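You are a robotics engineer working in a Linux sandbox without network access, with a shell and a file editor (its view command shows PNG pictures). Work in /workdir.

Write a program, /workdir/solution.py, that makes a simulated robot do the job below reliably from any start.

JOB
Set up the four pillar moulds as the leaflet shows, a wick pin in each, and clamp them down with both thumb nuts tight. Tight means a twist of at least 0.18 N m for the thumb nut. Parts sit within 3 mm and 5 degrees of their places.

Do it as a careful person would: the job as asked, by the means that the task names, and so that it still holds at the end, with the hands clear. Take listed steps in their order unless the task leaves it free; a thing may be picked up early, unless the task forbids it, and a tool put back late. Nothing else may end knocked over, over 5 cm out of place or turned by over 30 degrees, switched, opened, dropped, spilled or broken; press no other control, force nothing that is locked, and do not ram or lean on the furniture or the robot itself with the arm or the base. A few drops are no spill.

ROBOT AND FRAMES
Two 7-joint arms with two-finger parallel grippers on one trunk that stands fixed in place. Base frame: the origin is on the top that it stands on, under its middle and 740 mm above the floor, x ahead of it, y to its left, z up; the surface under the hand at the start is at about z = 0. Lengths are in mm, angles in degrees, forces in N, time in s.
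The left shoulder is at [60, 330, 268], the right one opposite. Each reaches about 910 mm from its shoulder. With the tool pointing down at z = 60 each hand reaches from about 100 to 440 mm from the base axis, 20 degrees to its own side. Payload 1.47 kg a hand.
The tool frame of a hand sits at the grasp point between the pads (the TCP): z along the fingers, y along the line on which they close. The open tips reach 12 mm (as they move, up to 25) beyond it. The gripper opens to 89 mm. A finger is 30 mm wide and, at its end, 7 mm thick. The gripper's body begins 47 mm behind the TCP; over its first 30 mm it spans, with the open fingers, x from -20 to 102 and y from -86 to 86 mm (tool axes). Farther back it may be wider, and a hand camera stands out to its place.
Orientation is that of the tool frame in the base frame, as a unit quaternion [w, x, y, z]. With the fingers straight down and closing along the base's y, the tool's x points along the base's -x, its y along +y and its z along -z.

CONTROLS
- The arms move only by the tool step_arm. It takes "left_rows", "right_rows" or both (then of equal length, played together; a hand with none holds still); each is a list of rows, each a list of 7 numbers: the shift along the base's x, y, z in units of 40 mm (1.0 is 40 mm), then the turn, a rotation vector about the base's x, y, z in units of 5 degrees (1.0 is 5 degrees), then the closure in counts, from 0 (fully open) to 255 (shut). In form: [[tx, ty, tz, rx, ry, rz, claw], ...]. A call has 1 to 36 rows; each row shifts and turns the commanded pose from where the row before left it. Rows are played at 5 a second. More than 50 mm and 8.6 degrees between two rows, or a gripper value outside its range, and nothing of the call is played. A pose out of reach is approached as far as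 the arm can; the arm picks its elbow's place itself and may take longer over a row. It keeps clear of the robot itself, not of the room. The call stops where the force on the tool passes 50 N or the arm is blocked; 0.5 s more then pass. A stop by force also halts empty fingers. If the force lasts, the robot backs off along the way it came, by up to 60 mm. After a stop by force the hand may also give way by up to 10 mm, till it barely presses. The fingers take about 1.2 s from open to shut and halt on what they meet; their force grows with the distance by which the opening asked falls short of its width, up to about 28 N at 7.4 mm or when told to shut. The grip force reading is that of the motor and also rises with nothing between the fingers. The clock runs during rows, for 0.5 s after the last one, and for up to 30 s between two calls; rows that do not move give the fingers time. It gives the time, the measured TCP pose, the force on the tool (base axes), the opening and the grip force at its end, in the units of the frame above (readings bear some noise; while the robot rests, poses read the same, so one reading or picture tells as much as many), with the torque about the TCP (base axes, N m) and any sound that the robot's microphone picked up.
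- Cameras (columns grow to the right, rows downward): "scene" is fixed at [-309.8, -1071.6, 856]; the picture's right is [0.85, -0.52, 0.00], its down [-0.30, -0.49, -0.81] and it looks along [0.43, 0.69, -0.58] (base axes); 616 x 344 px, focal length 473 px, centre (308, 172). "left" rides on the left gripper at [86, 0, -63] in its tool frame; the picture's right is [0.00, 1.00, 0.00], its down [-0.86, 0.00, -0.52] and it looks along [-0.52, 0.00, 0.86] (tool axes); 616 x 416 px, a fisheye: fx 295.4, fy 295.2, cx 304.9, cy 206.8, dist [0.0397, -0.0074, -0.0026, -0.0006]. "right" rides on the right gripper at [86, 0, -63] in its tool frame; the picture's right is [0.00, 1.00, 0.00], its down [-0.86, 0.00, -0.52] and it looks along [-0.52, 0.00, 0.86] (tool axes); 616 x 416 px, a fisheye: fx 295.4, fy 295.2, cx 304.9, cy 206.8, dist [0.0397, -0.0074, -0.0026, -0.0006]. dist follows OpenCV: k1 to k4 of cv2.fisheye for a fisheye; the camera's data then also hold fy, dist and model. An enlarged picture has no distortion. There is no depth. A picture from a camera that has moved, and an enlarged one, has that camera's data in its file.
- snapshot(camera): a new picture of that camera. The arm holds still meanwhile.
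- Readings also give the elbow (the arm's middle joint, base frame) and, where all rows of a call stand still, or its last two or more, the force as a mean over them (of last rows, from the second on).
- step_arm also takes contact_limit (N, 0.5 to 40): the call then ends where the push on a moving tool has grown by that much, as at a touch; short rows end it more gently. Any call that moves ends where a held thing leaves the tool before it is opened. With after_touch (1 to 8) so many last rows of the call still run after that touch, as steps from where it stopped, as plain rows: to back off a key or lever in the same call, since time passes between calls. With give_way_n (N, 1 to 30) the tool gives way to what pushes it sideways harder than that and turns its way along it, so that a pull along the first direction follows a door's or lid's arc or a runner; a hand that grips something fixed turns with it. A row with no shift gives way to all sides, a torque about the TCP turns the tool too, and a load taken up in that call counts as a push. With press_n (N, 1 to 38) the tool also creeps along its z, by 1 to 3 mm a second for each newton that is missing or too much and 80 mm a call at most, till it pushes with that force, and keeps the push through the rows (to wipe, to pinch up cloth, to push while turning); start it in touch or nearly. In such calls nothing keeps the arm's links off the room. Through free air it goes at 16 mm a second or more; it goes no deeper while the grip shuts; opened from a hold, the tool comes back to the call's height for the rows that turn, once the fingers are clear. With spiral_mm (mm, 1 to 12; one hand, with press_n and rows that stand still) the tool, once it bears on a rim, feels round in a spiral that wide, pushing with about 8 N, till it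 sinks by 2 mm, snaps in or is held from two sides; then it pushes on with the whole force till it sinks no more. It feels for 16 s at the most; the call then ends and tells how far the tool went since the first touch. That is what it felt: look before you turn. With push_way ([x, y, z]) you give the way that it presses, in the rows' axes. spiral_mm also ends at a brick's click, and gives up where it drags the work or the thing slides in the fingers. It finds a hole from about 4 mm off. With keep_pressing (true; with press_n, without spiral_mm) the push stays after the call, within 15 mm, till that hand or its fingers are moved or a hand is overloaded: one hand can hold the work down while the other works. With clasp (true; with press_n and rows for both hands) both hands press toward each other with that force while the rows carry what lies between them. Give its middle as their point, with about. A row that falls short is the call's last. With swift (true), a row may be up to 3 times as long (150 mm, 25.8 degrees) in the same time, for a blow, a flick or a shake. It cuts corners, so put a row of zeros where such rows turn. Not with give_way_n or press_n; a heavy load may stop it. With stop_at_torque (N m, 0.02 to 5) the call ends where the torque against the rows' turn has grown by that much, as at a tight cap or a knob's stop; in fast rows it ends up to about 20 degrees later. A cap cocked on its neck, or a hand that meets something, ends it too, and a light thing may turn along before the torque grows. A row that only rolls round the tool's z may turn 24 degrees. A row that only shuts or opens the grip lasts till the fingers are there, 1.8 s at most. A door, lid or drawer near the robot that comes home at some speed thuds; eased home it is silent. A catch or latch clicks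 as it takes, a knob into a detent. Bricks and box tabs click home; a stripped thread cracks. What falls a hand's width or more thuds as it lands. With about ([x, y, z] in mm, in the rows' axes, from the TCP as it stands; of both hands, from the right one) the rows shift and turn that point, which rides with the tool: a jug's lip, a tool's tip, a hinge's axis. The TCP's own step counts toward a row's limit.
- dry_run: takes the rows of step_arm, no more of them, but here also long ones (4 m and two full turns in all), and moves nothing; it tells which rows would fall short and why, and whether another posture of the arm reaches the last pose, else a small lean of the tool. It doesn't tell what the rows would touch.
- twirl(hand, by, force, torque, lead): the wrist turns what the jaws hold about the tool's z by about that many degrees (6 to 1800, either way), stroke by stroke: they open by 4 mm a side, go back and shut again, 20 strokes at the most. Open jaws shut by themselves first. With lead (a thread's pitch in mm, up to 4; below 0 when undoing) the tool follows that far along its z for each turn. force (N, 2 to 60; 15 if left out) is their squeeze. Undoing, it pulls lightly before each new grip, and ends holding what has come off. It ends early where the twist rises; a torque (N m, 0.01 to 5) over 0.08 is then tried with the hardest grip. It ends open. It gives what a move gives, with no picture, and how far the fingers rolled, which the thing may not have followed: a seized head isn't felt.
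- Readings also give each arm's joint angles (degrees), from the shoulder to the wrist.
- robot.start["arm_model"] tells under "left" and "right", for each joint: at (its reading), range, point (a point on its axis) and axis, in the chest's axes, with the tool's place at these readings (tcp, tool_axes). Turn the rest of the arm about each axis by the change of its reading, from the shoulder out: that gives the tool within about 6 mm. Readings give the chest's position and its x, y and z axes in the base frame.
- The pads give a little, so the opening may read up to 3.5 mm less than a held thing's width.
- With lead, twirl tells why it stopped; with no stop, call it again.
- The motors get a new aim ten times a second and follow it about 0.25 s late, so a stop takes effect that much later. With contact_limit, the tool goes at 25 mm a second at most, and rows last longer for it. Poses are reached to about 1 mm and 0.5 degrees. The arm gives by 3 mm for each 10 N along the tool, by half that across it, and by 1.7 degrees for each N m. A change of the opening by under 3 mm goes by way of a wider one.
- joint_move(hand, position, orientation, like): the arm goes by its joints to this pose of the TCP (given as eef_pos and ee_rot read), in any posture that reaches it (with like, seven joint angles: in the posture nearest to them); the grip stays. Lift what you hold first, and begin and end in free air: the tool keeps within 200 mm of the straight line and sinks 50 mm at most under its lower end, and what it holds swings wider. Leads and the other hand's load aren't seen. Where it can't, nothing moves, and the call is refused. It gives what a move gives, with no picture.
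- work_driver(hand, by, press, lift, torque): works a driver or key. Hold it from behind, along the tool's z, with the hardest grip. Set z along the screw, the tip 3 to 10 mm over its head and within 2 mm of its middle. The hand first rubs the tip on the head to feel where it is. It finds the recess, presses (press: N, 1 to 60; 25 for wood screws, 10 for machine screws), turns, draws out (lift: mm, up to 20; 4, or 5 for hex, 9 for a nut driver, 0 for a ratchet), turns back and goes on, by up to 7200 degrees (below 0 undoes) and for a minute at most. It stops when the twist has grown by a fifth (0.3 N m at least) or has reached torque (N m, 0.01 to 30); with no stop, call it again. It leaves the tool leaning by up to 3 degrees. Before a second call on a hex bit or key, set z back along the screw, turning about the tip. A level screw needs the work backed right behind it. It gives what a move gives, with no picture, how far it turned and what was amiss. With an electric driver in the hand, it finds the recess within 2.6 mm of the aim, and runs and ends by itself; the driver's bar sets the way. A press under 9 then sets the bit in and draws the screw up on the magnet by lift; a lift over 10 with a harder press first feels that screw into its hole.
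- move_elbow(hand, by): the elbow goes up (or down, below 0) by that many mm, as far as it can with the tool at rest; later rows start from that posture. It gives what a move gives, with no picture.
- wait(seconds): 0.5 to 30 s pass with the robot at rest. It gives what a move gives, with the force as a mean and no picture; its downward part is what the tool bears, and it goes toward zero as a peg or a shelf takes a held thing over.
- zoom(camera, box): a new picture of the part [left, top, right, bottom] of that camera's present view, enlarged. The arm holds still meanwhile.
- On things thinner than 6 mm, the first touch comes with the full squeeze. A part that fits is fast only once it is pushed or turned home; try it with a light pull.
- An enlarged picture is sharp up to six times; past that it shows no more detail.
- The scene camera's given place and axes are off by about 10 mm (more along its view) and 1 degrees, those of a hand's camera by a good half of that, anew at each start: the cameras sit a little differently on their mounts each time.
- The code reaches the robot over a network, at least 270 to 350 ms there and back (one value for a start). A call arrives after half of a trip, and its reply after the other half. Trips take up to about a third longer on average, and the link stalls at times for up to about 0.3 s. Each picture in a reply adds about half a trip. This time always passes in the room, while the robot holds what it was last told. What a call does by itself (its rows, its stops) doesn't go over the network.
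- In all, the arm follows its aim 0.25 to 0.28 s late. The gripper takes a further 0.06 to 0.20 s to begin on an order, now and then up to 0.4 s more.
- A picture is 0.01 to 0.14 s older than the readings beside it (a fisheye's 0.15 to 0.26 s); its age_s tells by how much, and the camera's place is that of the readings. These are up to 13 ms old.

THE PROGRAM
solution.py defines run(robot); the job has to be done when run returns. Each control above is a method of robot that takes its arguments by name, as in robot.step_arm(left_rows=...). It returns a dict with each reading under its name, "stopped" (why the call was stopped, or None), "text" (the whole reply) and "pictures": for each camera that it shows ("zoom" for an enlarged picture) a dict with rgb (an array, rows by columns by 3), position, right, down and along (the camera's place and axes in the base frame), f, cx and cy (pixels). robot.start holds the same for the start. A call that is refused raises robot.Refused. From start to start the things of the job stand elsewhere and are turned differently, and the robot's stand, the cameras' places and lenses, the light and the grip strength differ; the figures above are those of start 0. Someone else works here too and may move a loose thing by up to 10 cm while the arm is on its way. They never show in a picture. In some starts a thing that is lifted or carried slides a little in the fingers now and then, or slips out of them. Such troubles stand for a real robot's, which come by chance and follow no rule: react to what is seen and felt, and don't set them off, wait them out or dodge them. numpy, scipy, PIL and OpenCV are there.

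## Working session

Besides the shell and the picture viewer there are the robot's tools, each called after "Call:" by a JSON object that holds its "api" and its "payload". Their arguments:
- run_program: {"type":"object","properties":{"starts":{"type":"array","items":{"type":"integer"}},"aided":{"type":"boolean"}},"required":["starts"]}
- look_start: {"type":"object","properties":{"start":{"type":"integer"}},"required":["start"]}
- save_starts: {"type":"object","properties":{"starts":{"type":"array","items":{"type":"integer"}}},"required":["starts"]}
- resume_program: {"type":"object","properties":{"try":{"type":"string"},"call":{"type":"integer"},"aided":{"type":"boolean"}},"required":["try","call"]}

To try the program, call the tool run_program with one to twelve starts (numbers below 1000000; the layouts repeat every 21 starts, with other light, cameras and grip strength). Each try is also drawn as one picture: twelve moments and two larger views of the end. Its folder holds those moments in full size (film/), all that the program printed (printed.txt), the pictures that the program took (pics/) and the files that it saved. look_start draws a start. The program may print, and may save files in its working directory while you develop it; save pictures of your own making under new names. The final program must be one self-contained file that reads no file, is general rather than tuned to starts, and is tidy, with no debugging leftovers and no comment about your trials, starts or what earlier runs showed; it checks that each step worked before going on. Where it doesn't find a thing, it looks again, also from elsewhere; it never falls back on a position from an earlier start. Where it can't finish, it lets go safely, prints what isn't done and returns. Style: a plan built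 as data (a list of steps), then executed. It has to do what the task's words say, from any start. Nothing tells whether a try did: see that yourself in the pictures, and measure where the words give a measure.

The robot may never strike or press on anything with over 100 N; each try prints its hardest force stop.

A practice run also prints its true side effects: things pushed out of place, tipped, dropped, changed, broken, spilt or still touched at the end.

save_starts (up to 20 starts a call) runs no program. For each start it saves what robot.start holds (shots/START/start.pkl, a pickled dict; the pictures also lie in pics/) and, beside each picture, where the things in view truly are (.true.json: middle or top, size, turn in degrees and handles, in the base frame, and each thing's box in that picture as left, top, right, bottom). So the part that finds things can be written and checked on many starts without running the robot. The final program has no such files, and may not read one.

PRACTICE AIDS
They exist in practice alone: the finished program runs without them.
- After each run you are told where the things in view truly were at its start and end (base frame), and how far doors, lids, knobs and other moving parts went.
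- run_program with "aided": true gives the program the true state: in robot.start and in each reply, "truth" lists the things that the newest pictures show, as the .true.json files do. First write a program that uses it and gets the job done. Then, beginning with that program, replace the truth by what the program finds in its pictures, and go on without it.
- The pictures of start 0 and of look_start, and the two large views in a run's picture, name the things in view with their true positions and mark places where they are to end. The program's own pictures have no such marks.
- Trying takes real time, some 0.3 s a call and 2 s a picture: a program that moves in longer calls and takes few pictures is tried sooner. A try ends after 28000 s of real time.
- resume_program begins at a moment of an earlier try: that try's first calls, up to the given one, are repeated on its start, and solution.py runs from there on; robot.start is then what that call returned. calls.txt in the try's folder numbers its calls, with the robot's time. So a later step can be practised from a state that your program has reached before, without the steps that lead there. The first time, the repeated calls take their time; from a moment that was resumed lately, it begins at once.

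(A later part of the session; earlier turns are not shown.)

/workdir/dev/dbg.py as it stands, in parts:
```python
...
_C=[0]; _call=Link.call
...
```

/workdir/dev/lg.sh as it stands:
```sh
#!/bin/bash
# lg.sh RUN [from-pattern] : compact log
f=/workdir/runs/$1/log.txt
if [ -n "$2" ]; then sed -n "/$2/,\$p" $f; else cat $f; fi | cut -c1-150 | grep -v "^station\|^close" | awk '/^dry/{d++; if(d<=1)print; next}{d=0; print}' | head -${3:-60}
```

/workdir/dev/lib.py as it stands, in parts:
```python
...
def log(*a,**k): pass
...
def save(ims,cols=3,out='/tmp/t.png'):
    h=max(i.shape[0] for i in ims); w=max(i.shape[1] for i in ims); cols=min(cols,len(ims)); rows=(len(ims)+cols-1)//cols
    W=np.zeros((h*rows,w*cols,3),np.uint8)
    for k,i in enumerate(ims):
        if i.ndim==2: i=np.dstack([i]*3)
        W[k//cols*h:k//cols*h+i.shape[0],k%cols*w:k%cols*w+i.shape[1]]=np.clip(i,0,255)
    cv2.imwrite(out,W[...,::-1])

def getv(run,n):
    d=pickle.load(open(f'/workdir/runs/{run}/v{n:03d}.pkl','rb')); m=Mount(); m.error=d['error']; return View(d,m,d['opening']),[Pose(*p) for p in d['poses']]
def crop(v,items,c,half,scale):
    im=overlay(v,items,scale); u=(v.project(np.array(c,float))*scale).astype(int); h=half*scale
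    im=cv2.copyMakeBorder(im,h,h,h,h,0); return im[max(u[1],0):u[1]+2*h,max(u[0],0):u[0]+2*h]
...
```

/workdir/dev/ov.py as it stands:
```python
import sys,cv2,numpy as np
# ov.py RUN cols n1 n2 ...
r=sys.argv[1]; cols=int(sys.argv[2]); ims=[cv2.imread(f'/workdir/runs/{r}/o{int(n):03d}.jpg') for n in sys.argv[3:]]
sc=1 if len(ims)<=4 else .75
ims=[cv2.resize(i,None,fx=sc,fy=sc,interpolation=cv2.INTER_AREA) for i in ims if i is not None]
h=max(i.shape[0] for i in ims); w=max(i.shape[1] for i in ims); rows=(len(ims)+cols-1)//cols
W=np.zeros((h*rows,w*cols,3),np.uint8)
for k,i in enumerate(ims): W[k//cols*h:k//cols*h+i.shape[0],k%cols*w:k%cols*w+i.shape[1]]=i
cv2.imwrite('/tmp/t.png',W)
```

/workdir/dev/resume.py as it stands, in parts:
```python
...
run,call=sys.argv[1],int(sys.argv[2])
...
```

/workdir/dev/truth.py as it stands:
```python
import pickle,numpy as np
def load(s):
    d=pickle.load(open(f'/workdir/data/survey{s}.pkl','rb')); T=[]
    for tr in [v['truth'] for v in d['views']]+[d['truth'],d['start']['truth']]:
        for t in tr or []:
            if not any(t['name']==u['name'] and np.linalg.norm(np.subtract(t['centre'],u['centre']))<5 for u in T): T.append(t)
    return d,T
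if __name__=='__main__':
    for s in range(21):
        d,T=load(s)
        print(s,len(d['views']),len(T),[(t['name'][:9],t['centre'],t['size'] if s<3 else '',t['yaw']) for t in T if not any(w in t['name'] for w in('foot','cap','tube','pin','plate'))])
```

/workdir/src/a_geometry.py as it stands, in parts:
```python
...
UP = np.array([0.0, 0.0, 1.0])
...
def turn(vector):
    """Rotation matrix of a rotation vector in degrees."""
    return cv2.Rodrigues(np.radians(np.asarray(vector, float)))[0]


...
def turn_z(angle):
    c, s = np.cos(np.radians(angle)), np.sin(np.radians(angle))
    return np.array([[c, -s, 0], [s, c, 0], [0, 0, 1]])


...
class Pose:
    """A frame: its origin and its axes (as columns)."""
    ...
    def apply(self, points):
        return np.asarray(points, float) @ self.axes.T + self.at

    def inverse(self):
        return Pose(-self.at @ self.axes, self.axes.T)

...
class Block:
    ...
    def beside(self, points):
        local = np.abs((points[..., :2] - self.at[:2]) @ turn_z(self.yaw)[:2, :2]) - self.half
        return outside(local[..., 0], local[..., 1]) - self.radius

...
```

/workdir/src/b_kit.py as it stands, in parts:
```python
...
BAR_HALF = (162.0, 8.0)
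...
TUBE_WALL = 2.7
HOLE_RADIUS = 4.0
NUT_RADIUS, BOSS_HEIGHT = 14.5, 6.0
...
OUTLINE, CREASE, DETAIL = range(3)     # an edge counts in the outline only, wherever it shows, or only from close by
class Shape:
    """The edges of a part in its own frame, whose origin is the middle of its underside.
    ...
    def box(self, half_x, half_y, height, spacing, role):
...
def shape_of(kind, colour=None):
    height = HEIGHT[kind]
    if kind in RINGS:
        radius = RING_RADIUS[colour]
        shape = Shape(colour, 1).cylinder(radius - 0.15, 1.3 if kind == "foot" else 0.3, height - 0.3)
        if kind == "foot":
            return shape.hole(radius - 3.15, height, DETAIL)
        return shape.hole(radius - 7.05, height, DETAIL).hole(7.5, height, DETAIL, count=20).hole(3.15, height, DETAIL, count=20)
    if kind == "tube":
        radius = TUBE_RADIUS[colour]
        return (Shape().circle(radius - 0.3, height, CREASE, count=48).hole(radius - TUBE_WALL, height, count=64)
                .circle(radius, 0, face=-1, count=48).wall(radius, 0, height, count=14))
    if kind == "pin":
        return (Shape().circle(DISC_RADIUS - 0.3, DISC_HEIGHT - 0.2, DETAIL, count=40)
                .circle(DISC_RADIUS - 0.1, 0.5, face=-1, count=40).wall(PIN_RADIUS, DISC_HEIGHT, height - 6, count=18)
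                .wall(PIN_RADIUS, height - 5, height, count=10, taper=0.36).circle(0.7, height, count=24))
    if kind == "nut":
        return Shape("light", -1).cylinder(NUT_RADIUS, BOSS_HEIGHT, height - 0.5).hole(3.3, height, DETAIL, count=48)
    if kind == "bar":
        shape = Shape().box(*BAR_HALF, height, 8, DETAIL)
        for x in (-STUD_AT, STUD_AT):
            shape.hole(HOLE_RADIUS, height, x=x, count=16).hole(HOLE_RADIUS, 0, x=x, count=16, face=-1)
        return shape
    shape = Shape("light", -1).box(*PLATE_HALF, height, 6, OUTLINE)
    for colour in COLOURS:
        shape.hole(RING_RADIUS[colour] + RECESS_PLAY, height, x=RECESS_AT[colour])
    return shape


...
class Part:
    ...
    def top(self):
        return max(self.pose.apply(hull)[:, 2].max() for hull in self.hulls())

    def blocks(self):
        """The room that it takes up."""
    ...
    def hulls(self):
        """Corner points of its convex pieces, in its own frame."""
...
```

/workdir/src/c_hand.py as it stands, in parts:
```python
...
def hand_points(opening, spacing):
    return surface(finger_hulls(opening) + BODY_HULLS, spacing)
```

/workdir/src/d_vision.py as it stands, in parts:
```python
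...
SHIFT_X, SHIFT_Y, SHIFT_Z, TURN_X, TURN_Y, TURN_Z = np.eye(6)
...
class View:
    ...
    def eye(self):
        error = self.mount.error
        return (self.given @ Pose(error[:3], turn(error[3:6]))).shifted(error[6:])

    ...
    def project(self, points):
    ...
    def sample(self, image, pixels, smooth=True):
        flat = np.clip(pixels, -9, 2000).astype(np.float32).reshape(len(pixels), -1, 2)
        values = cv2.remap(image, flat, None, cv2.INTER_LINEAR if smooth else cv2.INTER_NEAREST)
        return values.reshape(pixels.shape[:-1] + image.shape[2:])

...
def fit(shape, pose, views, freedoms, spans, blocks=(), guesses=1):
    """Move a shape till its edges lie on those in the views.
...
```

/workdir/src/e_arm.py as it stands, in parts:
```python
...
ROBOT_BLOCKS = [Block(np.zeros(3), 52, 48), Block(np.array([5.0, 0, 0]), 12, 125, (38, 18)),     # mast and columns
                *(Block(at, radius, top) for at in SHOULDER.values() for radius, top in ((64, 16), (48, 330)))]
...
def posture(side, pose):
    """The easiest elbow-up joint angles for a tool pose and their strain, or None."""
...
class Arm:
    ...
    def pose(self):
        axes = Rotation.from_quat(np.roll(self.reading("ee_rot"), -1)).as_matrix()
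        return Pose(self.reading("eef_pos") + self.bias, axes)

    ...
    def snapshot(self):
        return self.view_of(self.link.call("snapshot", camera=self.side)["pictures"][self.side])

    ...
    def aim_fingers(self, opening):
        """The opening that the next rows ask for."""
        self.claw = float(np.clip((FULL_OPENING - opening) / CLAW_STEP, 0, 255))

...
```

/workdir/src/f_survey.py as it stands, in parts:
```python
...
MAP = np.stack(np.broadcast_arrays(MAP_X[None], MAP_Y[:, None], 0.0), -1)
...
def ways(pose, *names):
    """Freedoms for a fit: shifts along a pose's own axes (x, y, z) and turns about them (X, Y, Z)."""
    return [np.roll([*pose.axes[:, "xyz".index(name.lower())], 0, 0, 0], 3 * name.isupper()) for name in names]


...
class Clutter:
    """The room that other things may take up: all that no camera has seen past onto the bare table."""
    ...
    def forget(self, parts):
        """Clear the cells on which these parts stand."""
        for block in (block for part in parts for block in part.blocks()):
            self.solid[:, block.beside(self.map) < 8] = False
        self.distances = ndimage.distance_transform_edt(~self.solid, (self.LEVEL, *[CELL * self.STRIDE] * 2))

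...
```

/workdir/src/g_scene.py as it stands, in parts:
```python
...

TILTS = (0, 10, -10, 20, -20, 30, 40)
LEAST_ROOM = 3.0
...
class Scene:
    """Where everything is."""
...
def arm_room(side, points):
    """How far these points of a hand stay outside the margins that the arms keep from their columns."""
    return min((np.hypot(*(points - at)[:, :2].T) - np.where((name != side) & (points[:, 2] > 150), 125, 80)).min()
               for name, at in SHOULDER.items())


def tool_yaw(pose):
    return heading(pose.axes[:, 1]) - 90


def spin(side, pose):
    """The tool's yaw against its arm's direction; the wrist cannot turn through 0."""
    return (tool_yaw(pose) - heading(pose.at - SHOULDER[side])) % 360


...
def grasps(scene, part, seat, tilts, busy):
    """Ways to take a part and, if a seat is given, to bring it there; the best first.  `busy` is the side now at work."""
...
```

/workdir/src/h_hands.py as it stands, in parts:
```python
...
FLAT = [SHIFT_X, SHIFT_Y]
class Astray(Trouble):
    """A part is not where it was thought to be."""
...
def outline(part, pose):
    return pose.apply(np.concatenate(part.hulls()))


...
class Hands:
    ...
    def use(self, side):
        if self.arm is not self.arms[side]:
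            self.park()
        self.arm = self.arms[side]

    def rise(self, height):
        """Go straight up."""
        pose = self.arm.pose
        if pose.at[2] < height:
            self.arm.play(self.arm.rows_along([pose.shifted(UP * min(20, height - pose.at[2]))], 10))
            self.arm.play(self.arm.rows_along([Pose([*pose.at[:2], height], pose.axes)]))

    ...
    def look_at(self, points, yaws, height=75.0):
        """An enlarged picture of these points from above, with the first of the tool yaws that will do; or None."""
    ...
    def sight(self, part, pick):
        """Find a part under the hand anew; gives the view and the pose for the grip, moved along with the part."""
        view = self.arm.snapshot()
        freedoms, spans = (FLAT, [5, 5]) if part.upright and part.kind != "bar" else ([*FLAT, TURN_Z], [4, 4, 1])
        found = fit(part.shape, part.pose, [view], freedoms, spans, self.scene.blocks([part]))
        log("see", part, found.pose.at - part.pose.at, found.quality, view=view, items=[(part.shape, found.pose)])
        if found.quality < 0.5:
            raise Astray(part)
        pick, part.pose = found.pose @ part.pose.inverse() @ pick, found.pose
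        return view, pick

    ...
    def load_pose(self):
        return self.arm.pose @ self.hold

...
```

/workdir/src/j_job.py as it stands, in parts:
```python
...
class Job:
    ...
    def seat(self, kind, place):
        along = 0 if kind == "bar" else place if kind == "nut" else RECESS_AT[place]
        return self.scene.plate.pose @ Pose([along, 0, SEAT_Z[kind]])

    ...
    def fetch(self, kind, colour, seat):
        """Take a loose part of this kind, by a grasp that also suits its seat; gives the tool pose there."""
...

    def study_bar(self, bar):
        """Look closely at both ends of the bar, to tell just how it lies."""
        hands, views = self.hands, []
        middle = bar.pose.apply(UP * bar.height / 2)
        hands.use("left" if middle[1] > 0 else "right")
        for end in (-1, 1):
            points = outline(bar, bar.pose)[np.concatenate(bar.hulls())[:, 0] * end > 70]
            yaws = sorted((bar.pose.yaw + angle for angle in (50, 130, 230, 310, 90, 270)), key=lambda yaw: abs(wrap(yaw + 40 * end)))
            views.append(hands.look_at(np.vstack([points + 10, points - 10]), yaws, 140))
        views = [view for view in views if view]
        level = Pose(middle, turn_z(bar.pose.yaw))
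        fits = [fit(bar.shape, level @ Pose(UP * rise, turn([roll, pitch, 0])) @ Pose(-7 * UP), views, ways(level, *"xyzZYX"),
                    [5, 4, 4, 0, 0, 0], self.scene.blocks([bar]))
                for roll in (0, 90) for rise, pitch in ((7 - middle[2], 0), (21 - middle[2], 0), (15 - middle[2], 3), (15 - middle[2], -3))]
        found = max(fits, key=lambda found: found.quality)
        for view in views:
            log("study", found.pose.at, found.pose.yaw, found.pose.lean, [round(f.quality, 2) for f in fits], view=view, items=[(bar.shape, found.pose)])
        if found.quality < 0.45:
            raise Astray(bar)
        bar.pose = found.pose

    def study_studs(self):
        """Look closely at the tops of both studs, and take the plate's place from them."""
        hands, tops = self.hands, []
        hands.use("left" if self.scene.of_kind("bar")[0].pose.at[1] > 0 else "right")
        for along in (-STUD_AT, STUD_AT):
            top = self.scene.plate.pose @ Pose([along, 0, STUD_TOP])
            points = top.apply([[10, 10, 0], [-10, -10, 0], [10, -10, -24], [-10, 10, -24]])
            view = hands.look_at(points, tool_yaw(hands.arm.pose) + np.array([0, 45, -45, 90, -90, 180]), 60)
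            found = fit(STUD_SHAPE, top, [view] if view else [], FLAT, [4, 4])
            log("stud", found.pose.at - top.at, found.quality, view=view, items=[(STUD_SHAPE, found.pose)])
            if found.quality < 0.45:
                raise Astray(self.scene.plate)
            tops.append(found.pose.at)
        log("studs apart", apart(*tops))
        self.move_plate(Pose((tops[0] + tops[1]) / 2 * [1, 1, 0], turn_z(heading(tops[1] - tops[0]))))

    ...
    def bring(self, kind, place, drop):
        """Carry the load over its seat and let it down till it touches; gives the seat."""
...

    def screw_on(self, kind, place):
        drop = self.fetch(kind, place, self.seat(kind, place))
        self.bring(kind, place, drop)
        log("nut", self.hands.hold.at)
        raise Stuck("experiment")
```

```bash
cd /workdir; python3 dev/ov.py 018_start7 3 108 109 110 111 112 106
```

```text
(no output)
```

View /tmp/t.png

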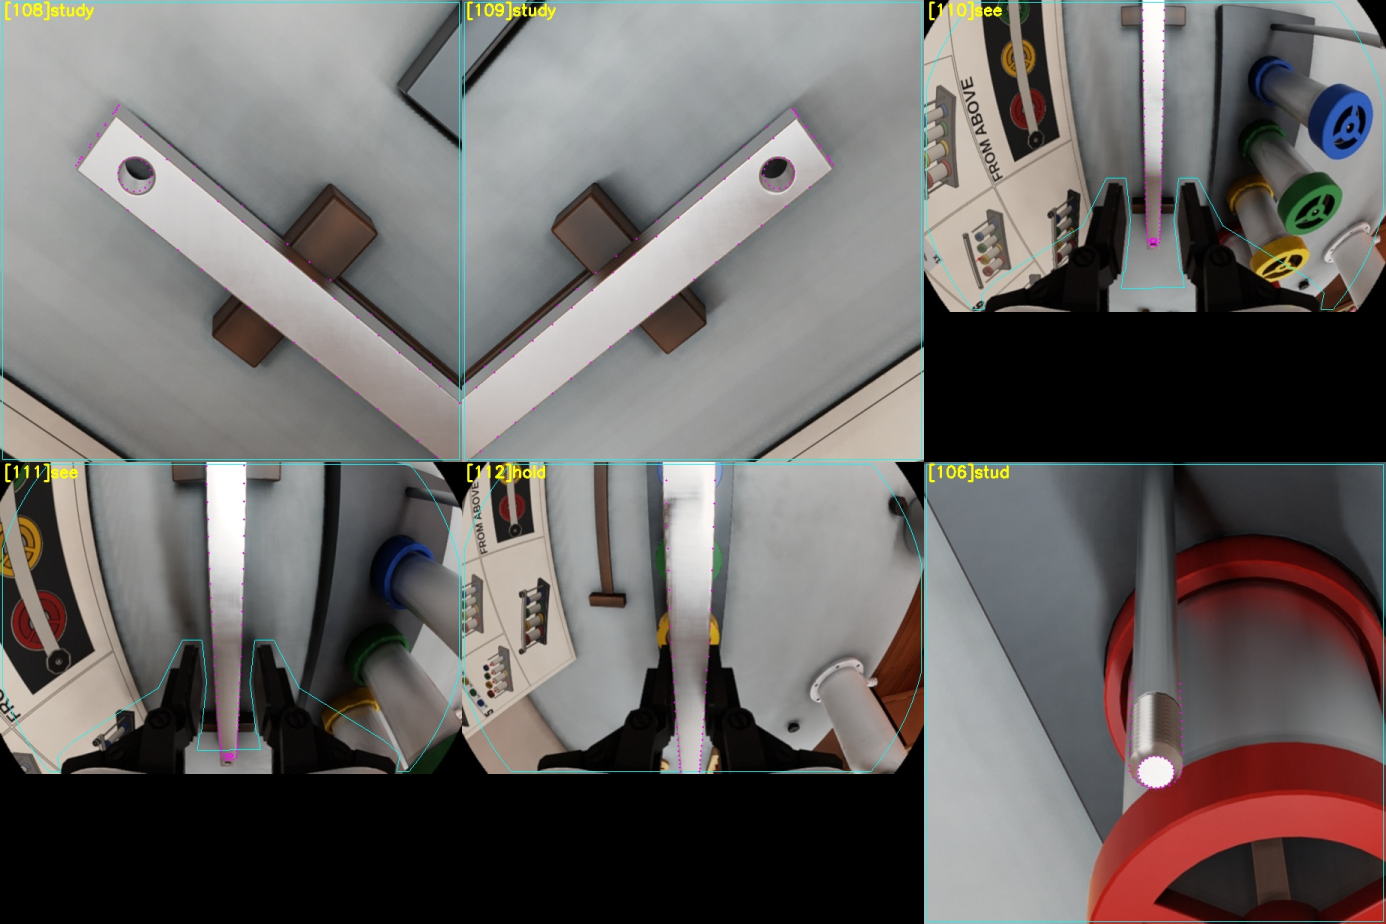

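```bash
cd /workdir; sed -n '/STEP set in the foot at the yellow/,/STEP set in the foot at the green/p' runs/018_start1/log.txt | cut -c1-170; sed -n 105,120p runs/018_start1/calls.txt; grep -h "^grip" runs/018_start1/log.txt | head -14; python3 dev/ov.py 018_start1 3 31 32 37 52 67 72
```

```text
STEP set in the foot at the yellow mould call 105 t=227
== yellow foot left 19.09 -180.0 20.0 235.1 
see yellow foot [0.62 1.2  0.  ] 1.0 [030]
see yellow foot [-0.42  0.11  0.  ] 0.99 [031]
grip 52.1 27.4 [ 1.5  -0.53 -0.61] [ 0.  -0.5  1.1] 
stopped stopped in row 11 (left hand): the held thing left the tool; the commanded pose is now the measured one None 
TROUBLE the left arm did not get through (stopped in row 11 (left hand): the held thing left the tool; the commanded pose is now the measured one) 
station left [032]
station left [033]
station left [034]
station left [035]
found yellow foot [223.22 345.35   0.  ] 0.0 0.83 
again yellow foot ['yellow foot'] [] 
STEP set in the foot at the yellow mould call 131 t=275
== yellow foot left 18.77 -180.0 20.0 290.4 
see yellow foot [0.87 0.97 0.  ] 1.0 [036]
see yellow foot [-0.12 -0.2   0.  ] 0.58 [037]
grip 50.9 27.3 [0.22 0.51 1.1 ] [ 0.2 -0.3  0.6] 
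hold [-1.24 -0.36  0.34] [-0.   -0.78 -0.  ] 0.86 1 [038]
seat [ 0.07 -0.13  0.  ] 0.96 53 [039]
ready [-0.58 -0.44 -0.32] [ 0.22 -0.36 -0.3 ] 
touch [0.52 0.16 0.08] [-0.7 -1.   0.6] 
check [ 0.56 -0.81 -0.3 ] 0.35 0.86 [040]
STEP set in the foot at the green mould call 150 t=313
105 227.9 s zoom
106 231.5 s dry_run
107 235.1 s step_arm
108 235.5 s snapshot
109 237.1 s step_arm
110 237.4 s snapshot
111 238.7 s step_arm
112 239.7 s step_arm
113 241.6 s step_arm
114 243.5 s step_arm
115 244.7 s step_arm
116 245.1 s dry_run
117 248.1 s step_arm
118 249.1 s step_arm
119 250.2 s step_arm
120 250.5 s dry_run
grip 56.3 27.0 [-0.31 -0.21  0.94] [ 0.1  0.2 -0.4] 
grip 52.1 27.4 [ 1.5  -0.53 -0.61] [ 0.  -0.5  1.1] 
grip 50.9 27.3 [0.22 0.51 1.1 ] [ 0.2 -0.3  0.6] 
grip 45.6 27.1 [ 0.34 -0.23  0.05] [-0.1 -0.6  0.4] 
grip 39.0 28.0 [-1.3  -0.   -0.33] [-0.7 -0.1 -0.2] 
grip 4.6 26.2 [-0.37  0.25 -0.87] [ 0.4 -0.4 -0.8] 
grip 4.7 26.6 [-0.44 -1.37  0.23] [ 0.8 -0.3  0.6] 
grip 4.9 26.2 [-0.01 -0.16  0.32] [0.4 0.6 0.5] 
grip 5.1 26.1 [-0.96 -1.38  0.33] [-0.1 -0.4 -1. ] 
grip 46.4 27.7 [-0.32  0.13  1.14] [0.3 0.2 1. ] 
grip 41.0 26.4 [ 0.21 -0.23 -0.67] [-0.4 -0.1  0.4] 
```

View /tmp/t.png

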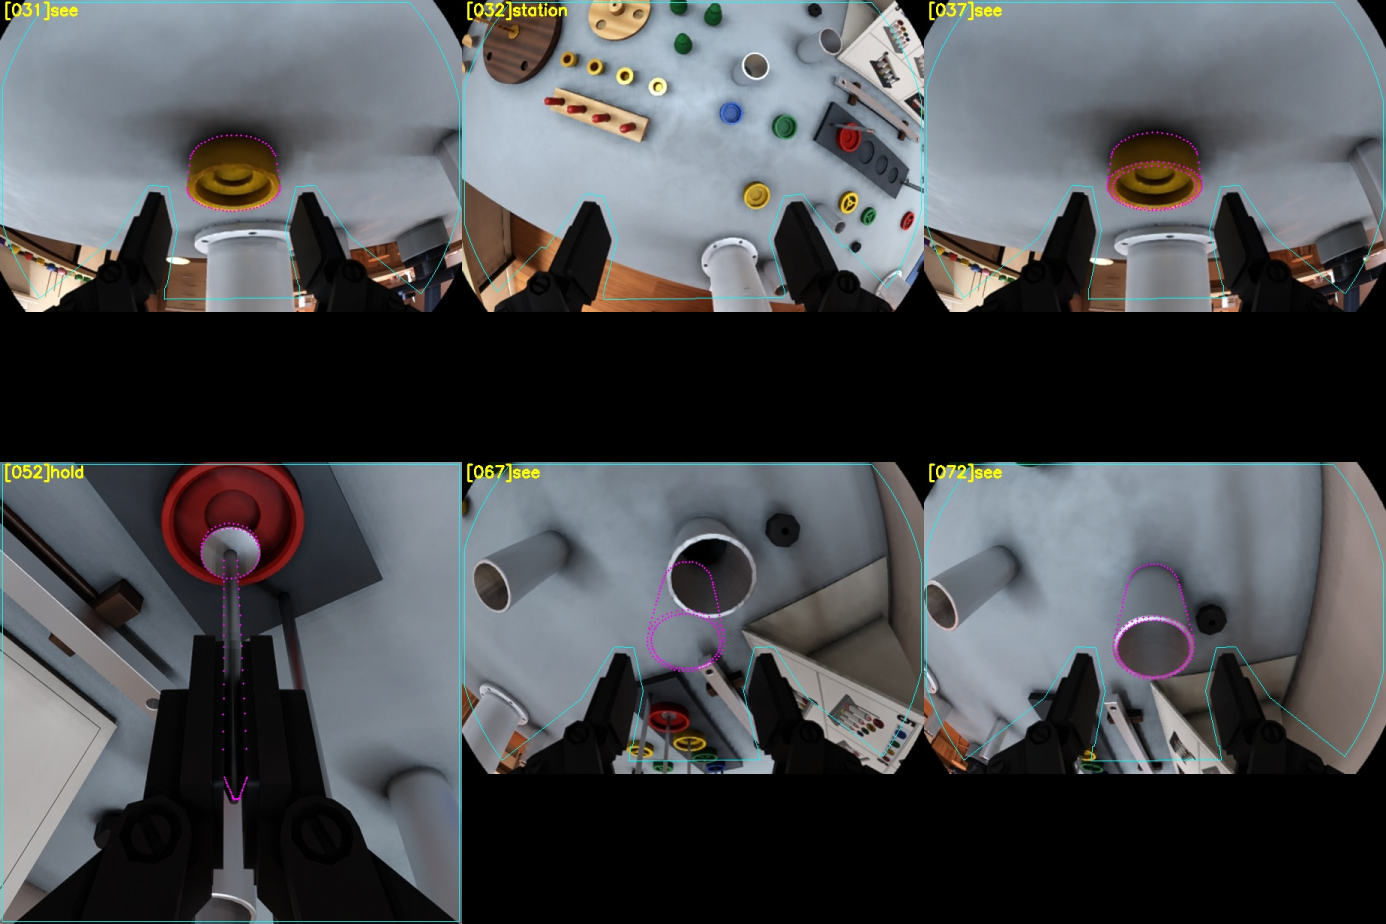

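```bash
cd /workdir
cat > /tmp/b1.py <<'E'
import sys; sys.path.insert(0,'/workdir/dev')
from lib import *
ims=[]
for run,ns,z in (('018_start7',(108,109),14),('018_start15',(105,106),14),('018_start10',(116,117),0)):
    V=[getv(run,n)[0] for n in ns]; p0=getv(run,ns[0])[1][0]
    # rectified picture of the top face plane
    for v in V:
        c=v.eye.at; top=Pose([*p0.at[:2],z+14],turn_z(p0.yaw)); e=np.sign(top.inverse().apply(c)[0])
        xs=np.arange(130,175,.1)*e; ys=np.arange(-16,16,.1)
        g=np.stack(np.broadcast_arrays(xs[None],ys[:,None],0.),-1)
        im=v.sample(v.rgb,v.project(top.apply(g))).copy()
        for x in range(130,175,5): cv2.line(im,((x-130)*10,0),((x-130)*10,15),(255,255,0),1)
        for y in range(-15,16,5): cv2.line(im,(0,(y+16)*10),(15,(y+16)*10),(255,255,0),1)
        ims.append(im); print(top.inverse().apply(c))
save(ims,2)
E
python3 /tmp/b1.py
```

```text
[-165.55   56.32  218.52]
[164.71  57.63 213.01]
[-159.33   59.81  205.69]
[168.25  52.17 205.3 ]
[-162.01   46.13  209.81]
[154.49  50.85 209.56]
```

View /tmp/t.png

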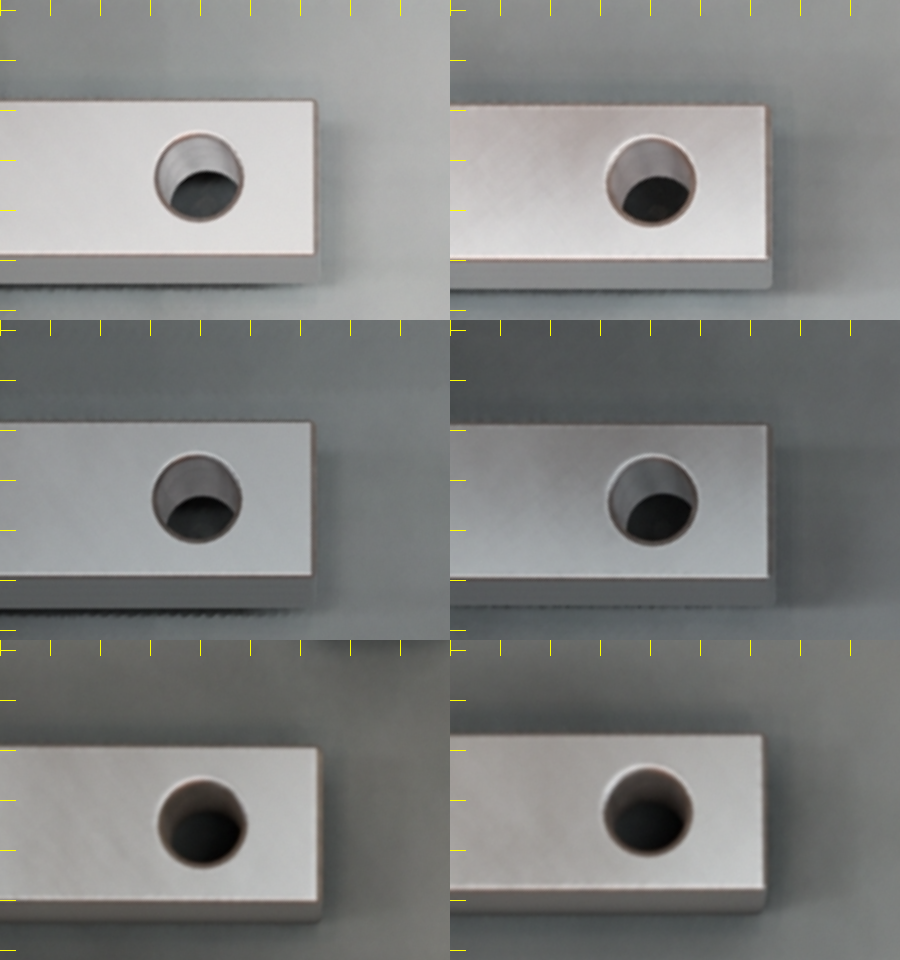

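```bash
cd /workdir; cat >> dev/lib.py <<'E'
def load_state(run,call):
    S=pickle.load(open(f'/workdir/runs/{run}/s{call:04d}.pkl','rb')); sc=Scene()
    sc.parts=[Part(k,c,Pose(*p)) for k,c,p in S['parts']]; sc.leaflet=Pose(*S['leaflet'])
    c=sc.clutter=Clutter.__new__(Clutter); c.map=MAP[::2,::2]; c.solid=np.unpackbits(S['solid'])[:np.prod(S['shape'])].reshape(S['shape'])>0; c.forget([])
    return sc,S
def height_map(sc):
    h=sc.clutter.solid.sum(0)*12; im=cv2.applyColorMap(np.uint8(np.clip(h,0,255)),cv2.COLORMAP_JET)[...,::-1].copy(); im[h==0]=255
    for b in sc.blocks()+ROBOT_BLOCKS: im[np.abs(b.beside(sc.clutter.map))<2.5]=0
    return cv2.resize(im,None,fx=2,fy=2,interpolation=cv2.INTER_NEAREST).transpose(1,0,2)[::-1,::-1]
E
cat > /tmp/g1.py <<'E'
import sys; sys.path.insert(0,'/workdir/dev')
from lib import *
sc,S=load_state('018_start1',325)
p=[p for p in sc.parts if str(p)=='green tube'][0]
for tilt in (0,10,20,30,40,50):
  for g in grasps(sc,p,None,(tilt,),'left'):
    print(tilt,g.side,round(g.cost,1),round(tool_yaw(g.pick)),round(spin(g.side,g.pick)),posture(g.side,g.pick)[0].round(),round(arm_room(g.side,g.pick.apply(hand_points(50,5)))))
save([height_map(load_state(f'018_start{s}',c)[0]) for s,c in((1,325),(7,442),(10,466),(15,433))],2)
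E
python3 /tmp/g1.py
```

```text
40 left 50.8 -70 14 [ 101.  -23.  -27.  165.   -4.   76. -168.] -4
40 left 51.2 -100 346 [ 69. -23.  27. 165.   4.  76. 168.] -4
50 left 53.3 -70 14 [ 131.  -13.  -58.  158.   -4.   80. -168.] 4
50 left 53.3 -100 346 [ 39. -13.  58. 158.   4.  80. 168.] 3
```

View /tmp/t.png

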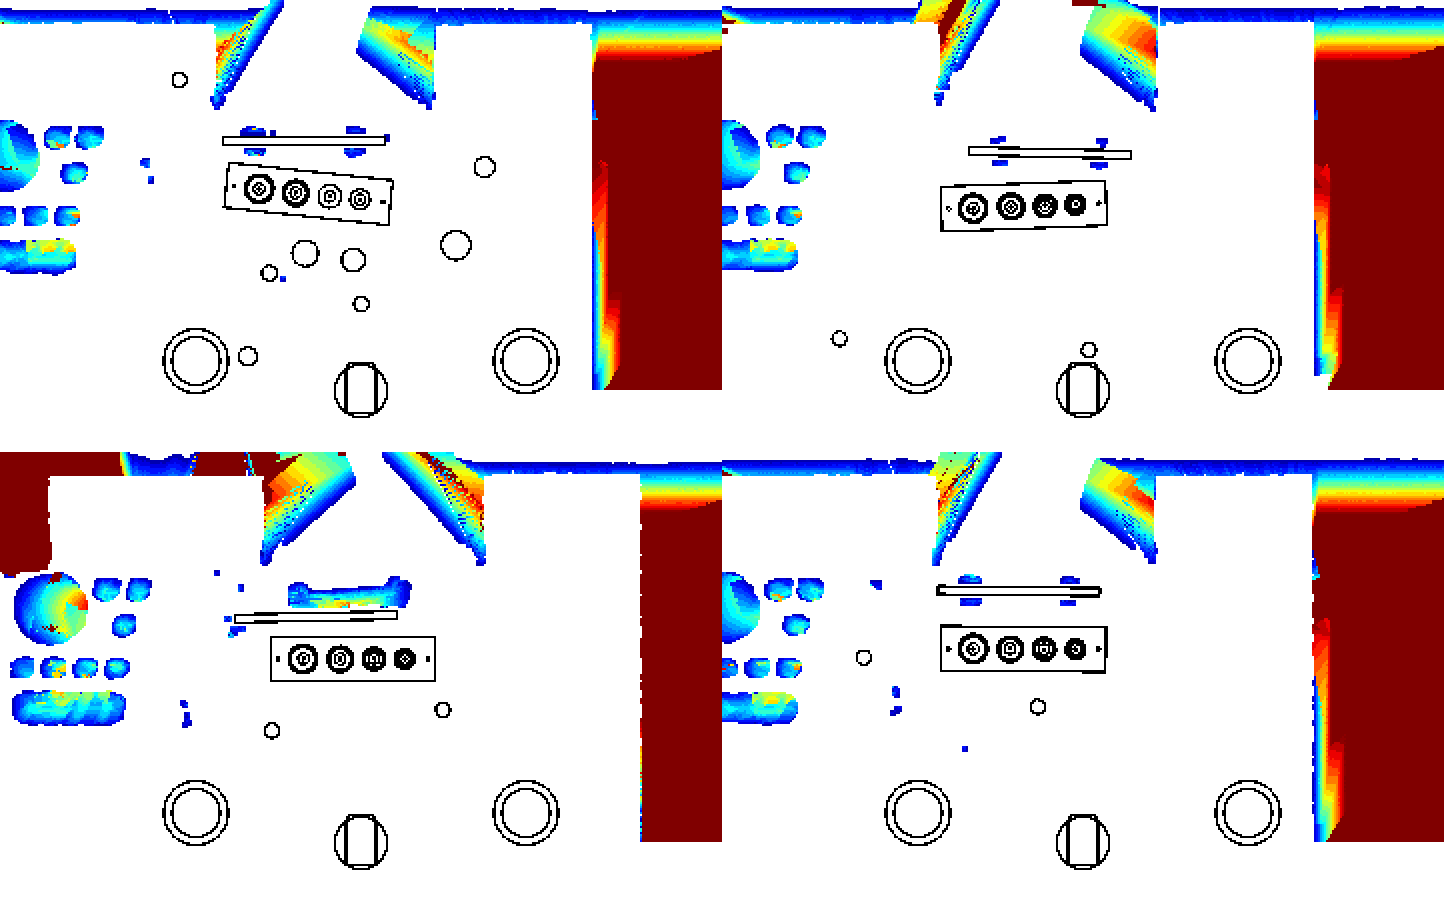

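```bash
cd /workdir; python3 - <<'E'
import re
def sub(f,a,b):
    s=open(f).read(); assert s.count(a)==1,(f,a,s.count(a)); open(f,'w').write(s.replace(a,b))
sub('src/g_scene.py','TILTS = (0, 10, -10, 20, -20, 30, 40)','TILTS = (0, -10, 10, -20, 20, -30, 30, -40, 40)')
sub('src/b_kit.py','HOLE_RADIUS = 4.0','HOLE_RADIUS, CHAMFER = 4.3, 0.25')
sub('src/b_kit.py','shape = Shape().box(*BAR_HALF, height, 8, DETAIL)','shape = Shape().box(BAR_HALF[0] - CHAMFER, BAR_HALF[1] - CHAMFER, height, 6, DETAIL)')
s=open('src/j_job.py').read()
a=s.index('    def study_bar'); b=s.index('    def study_studs')
s=s[:a]+'''    def study_bar(self, bar):
        """Look closely at both ends of the bar from both sides, to tell just how it lies."""
        hands, views = self.hands, []
        middle = bar.pose.apply(UP * bar.height / 2)
        hands.use("left" if middle[1] > 0 else "right")
        for end, side in ((-1, 1), (1, 1), (1, -1), (-1, -1)):
            points = outline(bar, bar.pose)[np.concatenate(bar.hulls())[:, 0] * end > 90]
            yaws = bar.pose.yaw + side * np.array([90, 60, 120, 30, 150])
            views.append(hands.look_at(np.vstack([points + 10, points - 10]), yaws, 140))
        views = [view for view in views if view]
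        level = Pose(middle, turn_z(bar.pose.yaw))
        fits = [fit(bar.shape, level @ Pose(UP * (z - middle[2]), turn([roll, pitch, 0])) @ Pose(-7 * UP), views,
                    ways(level, *"xyzZYX"), [5, 4, 4, 0, 0, 0], self.scene.blocks([bar]))
                for roll in (0, 90) for z, pitch in ((7, 0), (21, 0), (15, 3), (15, -3))]
        found = max(fits, key=lambda found: found.quality)
        for view in views:
            log("study", found.pose.at, found.pose.yaw, found.pose.lean, [round(f.quality, 2) for f in fits], view=view, items=[(bar.shape, found.pose)])
        if found.quality < 0.45:
            raise Astray(bar)
        bar.pose = found.pose

'''+s[b:]
a=s.index('    def screw_on')
s=s[:a]+'''    def screw_on(self, kind, place):
        drop = self.fetch(kind, place, self.seat(kind, place))
        self.bring(kind, place, drop)
        log("nut", self.hands.hold.at, self.hands.load_pose.at, self.hands.link.readings["time"], _C[0])
        hands = self.hands; arm = hands.arm
        for by in (720, 1800, 1800, 1800):
            r = hands.link.call("twirl", hand=arm.side, by=by, lead=1.0, torque=0.25)
            log("twirl", arm.pose.at, arm.opening, tool_yaw(arm.pose), r["stopped"], r["time"], [k for k in r if not k.startswith(("left","right"))])
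            open("text.txt", "a").write(r["text"] + "\\n\\n")
            log("nut view", view=arm.snapshot())
            if r["stopped"]: break
        arm.aim_fingers(arm.opening)
        hands.load.pose = self.seat(kind, place); self.filled[kind, place] = hands.load; hands.load = None
        hands.rise(190)

'''
open('src/j_job.py','w').write(s)
sub('src/h_hands.py','''        freedoms, spans = (FLAT, [5, 5]) if part.upright and part.kind != "bar" else ([*FLAT, TURN_Z], [4, 4, 1])
''','''        freedoms, spans = (ways(part.pose, "y"), [2]) if part.kind == "bar" else (FLAT, [5, 5])
''')
E
python3 dev/resume.py 018_start7 442; python3 - <<'E'
import sys; sys.path.insert(0,'/workdir/dev')
from lib import *
sc,S=load_state('018_start1',325)
p=[p for p in sc.parts if str(p)=='green tube'][0]
for tilt in (-20,-30,-40):
  for g in grasps(sc,p,None,(tilt,),'left'):
    print(tilt,g.side,round(g.cost,1),round(tool_yaw(g.pick)),round(spin(g.side,g.pick)),posture(g.side,g.pick)[0].round(),round(arm_room(g.side,g.pick.apply(hand_points(50,5)))))
E
```

```text
1859 solution.py
-20 left 27.3 90 175 [ 86. -53.   1. 179.  -0.  74.  -3.] 2
-20 left 34.9 -240 204 [ 60. -56.  19. 179.  19.  77.  -0.] -3
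-30 left 29.1 -260 185 [ 85. -35.  -3. 171.  -0.  73.   3.] 7
-30 left 38.7 70 156 [ 97. -36.   1. 172.  -5.  73.  -9.] -2
-40 left 37.1 -260 185 [ 78. -20.   4. 164.   2.  76.  -0.] 7
-40 left 46.3 70 157 [100. -21.  -0. 165.  -7.  76.  -6.] -2
-40 left 50.3 -230 212 [ 66. -23.  -2. 166.   9.  75.   9.] -6
```

Call:
{"api": "resume_program", "payload": {"try": "018_start7", "call": 442}}

```text
start 7: the program ran to its end; ended at 1330 s after 141 calls; force stops 0; side effects: none; picture: runs/019_start7/film.png
truly, at the start (base frame, mm): mould base plate middle [368.0, 119.0, 70.0], turned -88.0 degrees; red mould foot middle [202.0, 80.0, 10.0], turned -48.0 degrees; wick pin middle [420.0, -157.0, 50.0], turned -78.0 degrees; widest mould tube middle [507.0, 343.0, 45.0], turned 57.0 degrees; red centring cap middle [357.0, -309.0, 7.0], turned -47.0 degrees; yellow mould foot middle [235.0, 215.0, 10.0], turned 154.0 degrees; wick pin middle [462.0, -220.0, 50.0], turned -78.0 degrees; wide mould tube middle [237.0, 320.0, 45.0], turned -6.0 degrees; yellow centring cap middle [638.0, -212.0, 7.0], turned -45.0 degrees; green mould foot middle [630.0, 360.0, 10.0], turned 2.0 degrees; wick pin middle [470.0, -149.0, 50.0], turned -53.0 degrees; slim mould tube middle [384.0, 366.0, 45.0], turned -119.0 degrees; green centring cap middle [262.0, -192.0, 7.0], turned -101.0 degrees; blue mould foot middle [310.0, 459.0, 10.0], turned -98.0 degrees; wick pin middle [443.0, -260.0, 50.0], turned -88.0 degrees; slimmest mould tube middle [173.0, -35.0, 45.0], turned -114.0 degrees
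truly, at the end (base frame, mm): mould base plate middle [368.0, 119.0, 70.0], turned -88.0 degrees; widest mould tube middle [364.0, 220.0, 65.0], turned 40.0 degrees; red centring cap middle [365.0, 220.0, 109.0], turned 15.0 degrees; wide mould tube middle [367.0, 144.0, 65.0], turned -64.0 degrees; yellow centring cap middle [638.0, -212.0, 7.0], turned -45.0 degrees; green mould foot middle [368.0, 76.0, 20.0], turned -35.0 degrees; slim mould tube middle [368.0, 76.0, 65.0], turned -168.0 degrees; green centring cap middle [257.0, -189.0, 7.0], turned -101.0 degrees; blue mould foot middle [371.0, 15.0, 20.0], turned -176.0 degrees; slimmest mould tube middle [371.0, 16.0, 65.0], turned -91.0 degrees; blue centring cap middle [372.0, 16.0, 111.0], turned 152.0 degrees; clamp bar middle [374.0, 117.0, 141.0], turned -90.0 degrees; thumb nut middle [373.0, -31.0, 135.0], turned 14.0 degrees; grooved post middle [149.0, -544.0, 84.0], turned -90.0 degrees; yellow glass pane middle [309.0, -549.0, 69.0], turned 0.0 degrees; post holder middle [149.0, -625.0, 12.0], turned -90.0 degrees
The moulds are set up and clamped.
```

```bash
cd /workdir; dev/lg.sh 019_start7 "" 80; head -c 1500 runs/019_start7/text.txt
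```

```text
STEP set in the bar call 442 t=822
stud [-0.81  0.25  0.  ] 1.0 [001]
stud [-0.98  0.39  0.  ] 1.0 [002]
studs apart 299.86 
study [476.09  65.76  13.85] 88.69 0.23 [0.42, 0.99, 0.56, 0.56, 0.39, 0.46, 0.32, 0.35] [003]
study [476.09  65.76  13.85] 88.69 0.23 [0.42, 0.99, 0.56, 0.56, 0.39, 0.46, 0.32, 0.35] [004]
study [476.09  65.76  13.85] 88.69 0.23 [0.42, 0.99, 0.56, 0.56, 0.39, 0.46, 0.32, 0.35] [005]
study [476.09  65.76  13.85] 88.69 0.23 [0.42, 0.99, 0.56, 0.56, 0.39, 0.46, 0.32, 0.35] [006]
== bar left 1.23 -91.31 0.0 875.8 
see bar [-0.29  0.01 -0.  ] 0.97 [007]
see bar [-0.35  0.01 -0.  ] 0.97 [008]
grip 16.3 27.6 [-0.3  -0.06  1.39] [-0.8 -0.2  0.1] 
hold [-0.18 -0.37 -0.16] [-0.   -0.58 -0.  ] 0.9 1 [009]
ready [ 0.06 -0.18  0.09] [-0.02 -0.05 -0.38] 
touch [ 0.66 -1.08  0.29] [ 0.1 -0.3 -0.2] 
check [ 0.75 -1.56 -0.3 ] 0.48 0.86 [010]
STEP screw on the nut call 488 t=906
== nut left 16.39 -100.0 20.0 921.1 
see nut [-0.66  1.18  0.  ] 0.56 [011]
see nut [0.6  3.54 0.  ] 0.55 [012]
grip 28.6 27.7 [-1.52 -0.33  0.41] [ 0.2 -0.1  0.5] 
hold [-5.81 -0.18  4.84] [-0.    0.07 -0.  ] 0.79 7 [013]
== nut left 0.46 90.0 0.0 952.3 
see nut [ 0.55 -4.69  0.  ] 0.84 [014]
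see nut [ 0.17 -1.85  0.  ] 0.65 [015]
grip 28.1 27.6 [ 0.81 -0.24 -0.31] [ 0.1 -0.3  0.2] 
hold [-6.63 -0.29  4.18] [-0.    0.59  0.  ] 0.85 1 [016]
seat [ 0.58 -0.15  0.  ] 1.0 44 [017]
ready [ 0.55 -0.76  0.11] [-0.2  -0.01  0.09] 
touch [ 1.15 -0.16  6.11] [ 0.2  0.2 -0.3] 
nut [-6.83 -0.26 34.16] [365.03 268.1  136.07] 973.8 525 
twirl [368.66 262.46 166.68] 0.0 -217.81 the grip shut on nothing 995.0 ['stopped', 'text', 'time', 'chest position', 'chest axes', 'heard', 'fingers 
nut view [018]
STEP screw on the nut call 529 t=997
== nut left 37.37 -180.0 30.0 1007.4 
see nut [2.81 1.28 0.  ] 0.6 [019]
see nut [1.64 0.76 0.  ] 0.62 [020]
grip 28.7 27.8 [-1.26 -0.18  0.66] [0.5 0.2 0.2] 
hold [-0.03 -0.17 -0.09] [-0.   -0.91 -0.  ] 0.69 7 [021]
== nut right 4.1 20.0 0.0 1054.4 
see nut [-3.37  2.6   0.  ] 0.77 [022]
see nut [-1.8 -0.5  0. ] 0.6 [023]
grip 28.6 27.5 [-0.76 -0.94 -0.06] [-0.3 -0.2  0.2] 
hold [-3.56 -0.09  1.57] [ 0.   -0.74  0.  ] 0.69 7 [024]
seat [ 0.06 -0.11  0.  ] 0.98 45 [025]
ready [ 0.09 -0.29 -0.59] [-0.18 -0.17  0.16] 
touch [-0.01 -0.19  4.11] [0.1 0.7 0. ] 
nut [-4.58 -0.11 31.8 ] [375.11 -31.75 134.1 ] 1076.2 571 
twirl [375.39 -32.   163.97] 43.3 -188.26 None 1118.3 ['stopped', 'text', 'time', 'chest position', 'chest axes', 'fingers rolled', 'strokes', 'pictur
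nut view [026]
twirl [374.59 -31.59 161.17] 41.4 72.02 None 1184.2 ['stopped', 'text', 'time', 'chest position', 'chest axes', 'fingers rolled', 'strokes', 'pictures
nut view [027]
twirl [374.4  -31.7  158.37] 41.4 72.18 None 1247.6 ['stopped', 'text', 'time', 'chest position', 'chest axes', 'fingers rolled', 'strokes', 'pictures
nut view [028]
twirl [373.79 -31.91 155.28] 41.1 -194.48 the twist at the wrist rose to the torque asked for 1319.9 ['stopped', 'text', 'time', 'chest position', 'ch
nut view [029]
time: 995.0
left_eef_pos: [367.5, 262.6, 166.3]
left_ee_rot: [-0.004, 0.946, -0.324, -0.009]
left_ft_force: [0.6, -0.5, -1.1]
left_mean force: [-0.09, 0.01, 0.23]
left_torque: [0.0, -0.02, 0.0]
left_grip_width: 0.0
left_finger_force: 14.7
left_joint angles: [29.2, -26.5, -16.0, 151.8, -9.3, 55.2, -17.6]
left_elbow: [-7.7, 386.2, 552.8]
right_eef_pos: [198.4, -698.6, 378.2]
right_ee_rot: [-0.001, 0.819, -0.574, 0.001]
right_ft_force: [-1.0, 0.3, -0.2]
right_mean force: [-0.2, 0.15, 0.02]
right_torque: [-0.01, 0.03, -0.01]
right_grip_width: 50.4
right_finger_force: 0.0
right_joint angles: [24.6, -50.8, -54.9, 104.7, -41.1, 105.6, 39.4]
right_elbow: [-111.4, -454.4, 476.4]
chest position: [0.1, 0.1, 268.1]
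chest axes: [[1.0, 0.0, 0.0], [0.0, 1.0, 0.0], [0.0, 0.0, 1.0]]
heard: thud
fingers rolled: 170.0
strokes: 2
stopped: the grip shut on nothing

time: 1118.3
left_eef_pos: [199.1, 701.0, 380.3]
left_ee_rot: [0.001, 0.82, 0.573, 0.002]
left_ft_force: [0.2, -0.6, 0.3]
left_mean force: [-0.1, 0.08, -0.22]
left_torque: [0.03, 0.01, 0.01]
left_grip_width: 38.3
left_finger_force: 0.1
left_joint angles: [-12.3, -23.4, -44.4, 107.0, -16.0, 90.0, 15.5]
left_elbow: [-26.6, 347.8, 553.3]
right_eef_pos: [374.3, -31.6, 164.7]
right_ee_rot: [-0.004, 0.997, -0.072, -0.01]
right_ft_force: [-0.6, -0.1, -0.4]
right_mean force: [-0.05, 0.01, 0.22]
right_torque: [0.04, 0.0, -0.02]
right_grip_width: 43.3
right_finger_force: 0.1
right_joint angles: [47.9, -2.1, -4.9, 130.2, 1.3, 52.3, 50.5]
right_el
```

```bash
cd /workdir; python3 - <<'E'
import sys; sys.path.insert(0,'/workdir/dev')
from lib import *
sh=shape_of('nut'); ims=[]
for n in (14,15,16,23,24,26,29,12):
    v,P=getv('019_start7',n)
    p=P[0] if P else Pose([374.5,-31.6,135])
    z=v.distortion is None
    ims.append(crop(v,[(sh,p)] if P else [],p.at+UP*9,175 if z else 70,1 if z else 3)[:420,:420])
save(ims,4)
E
```

```text
(no output)
```

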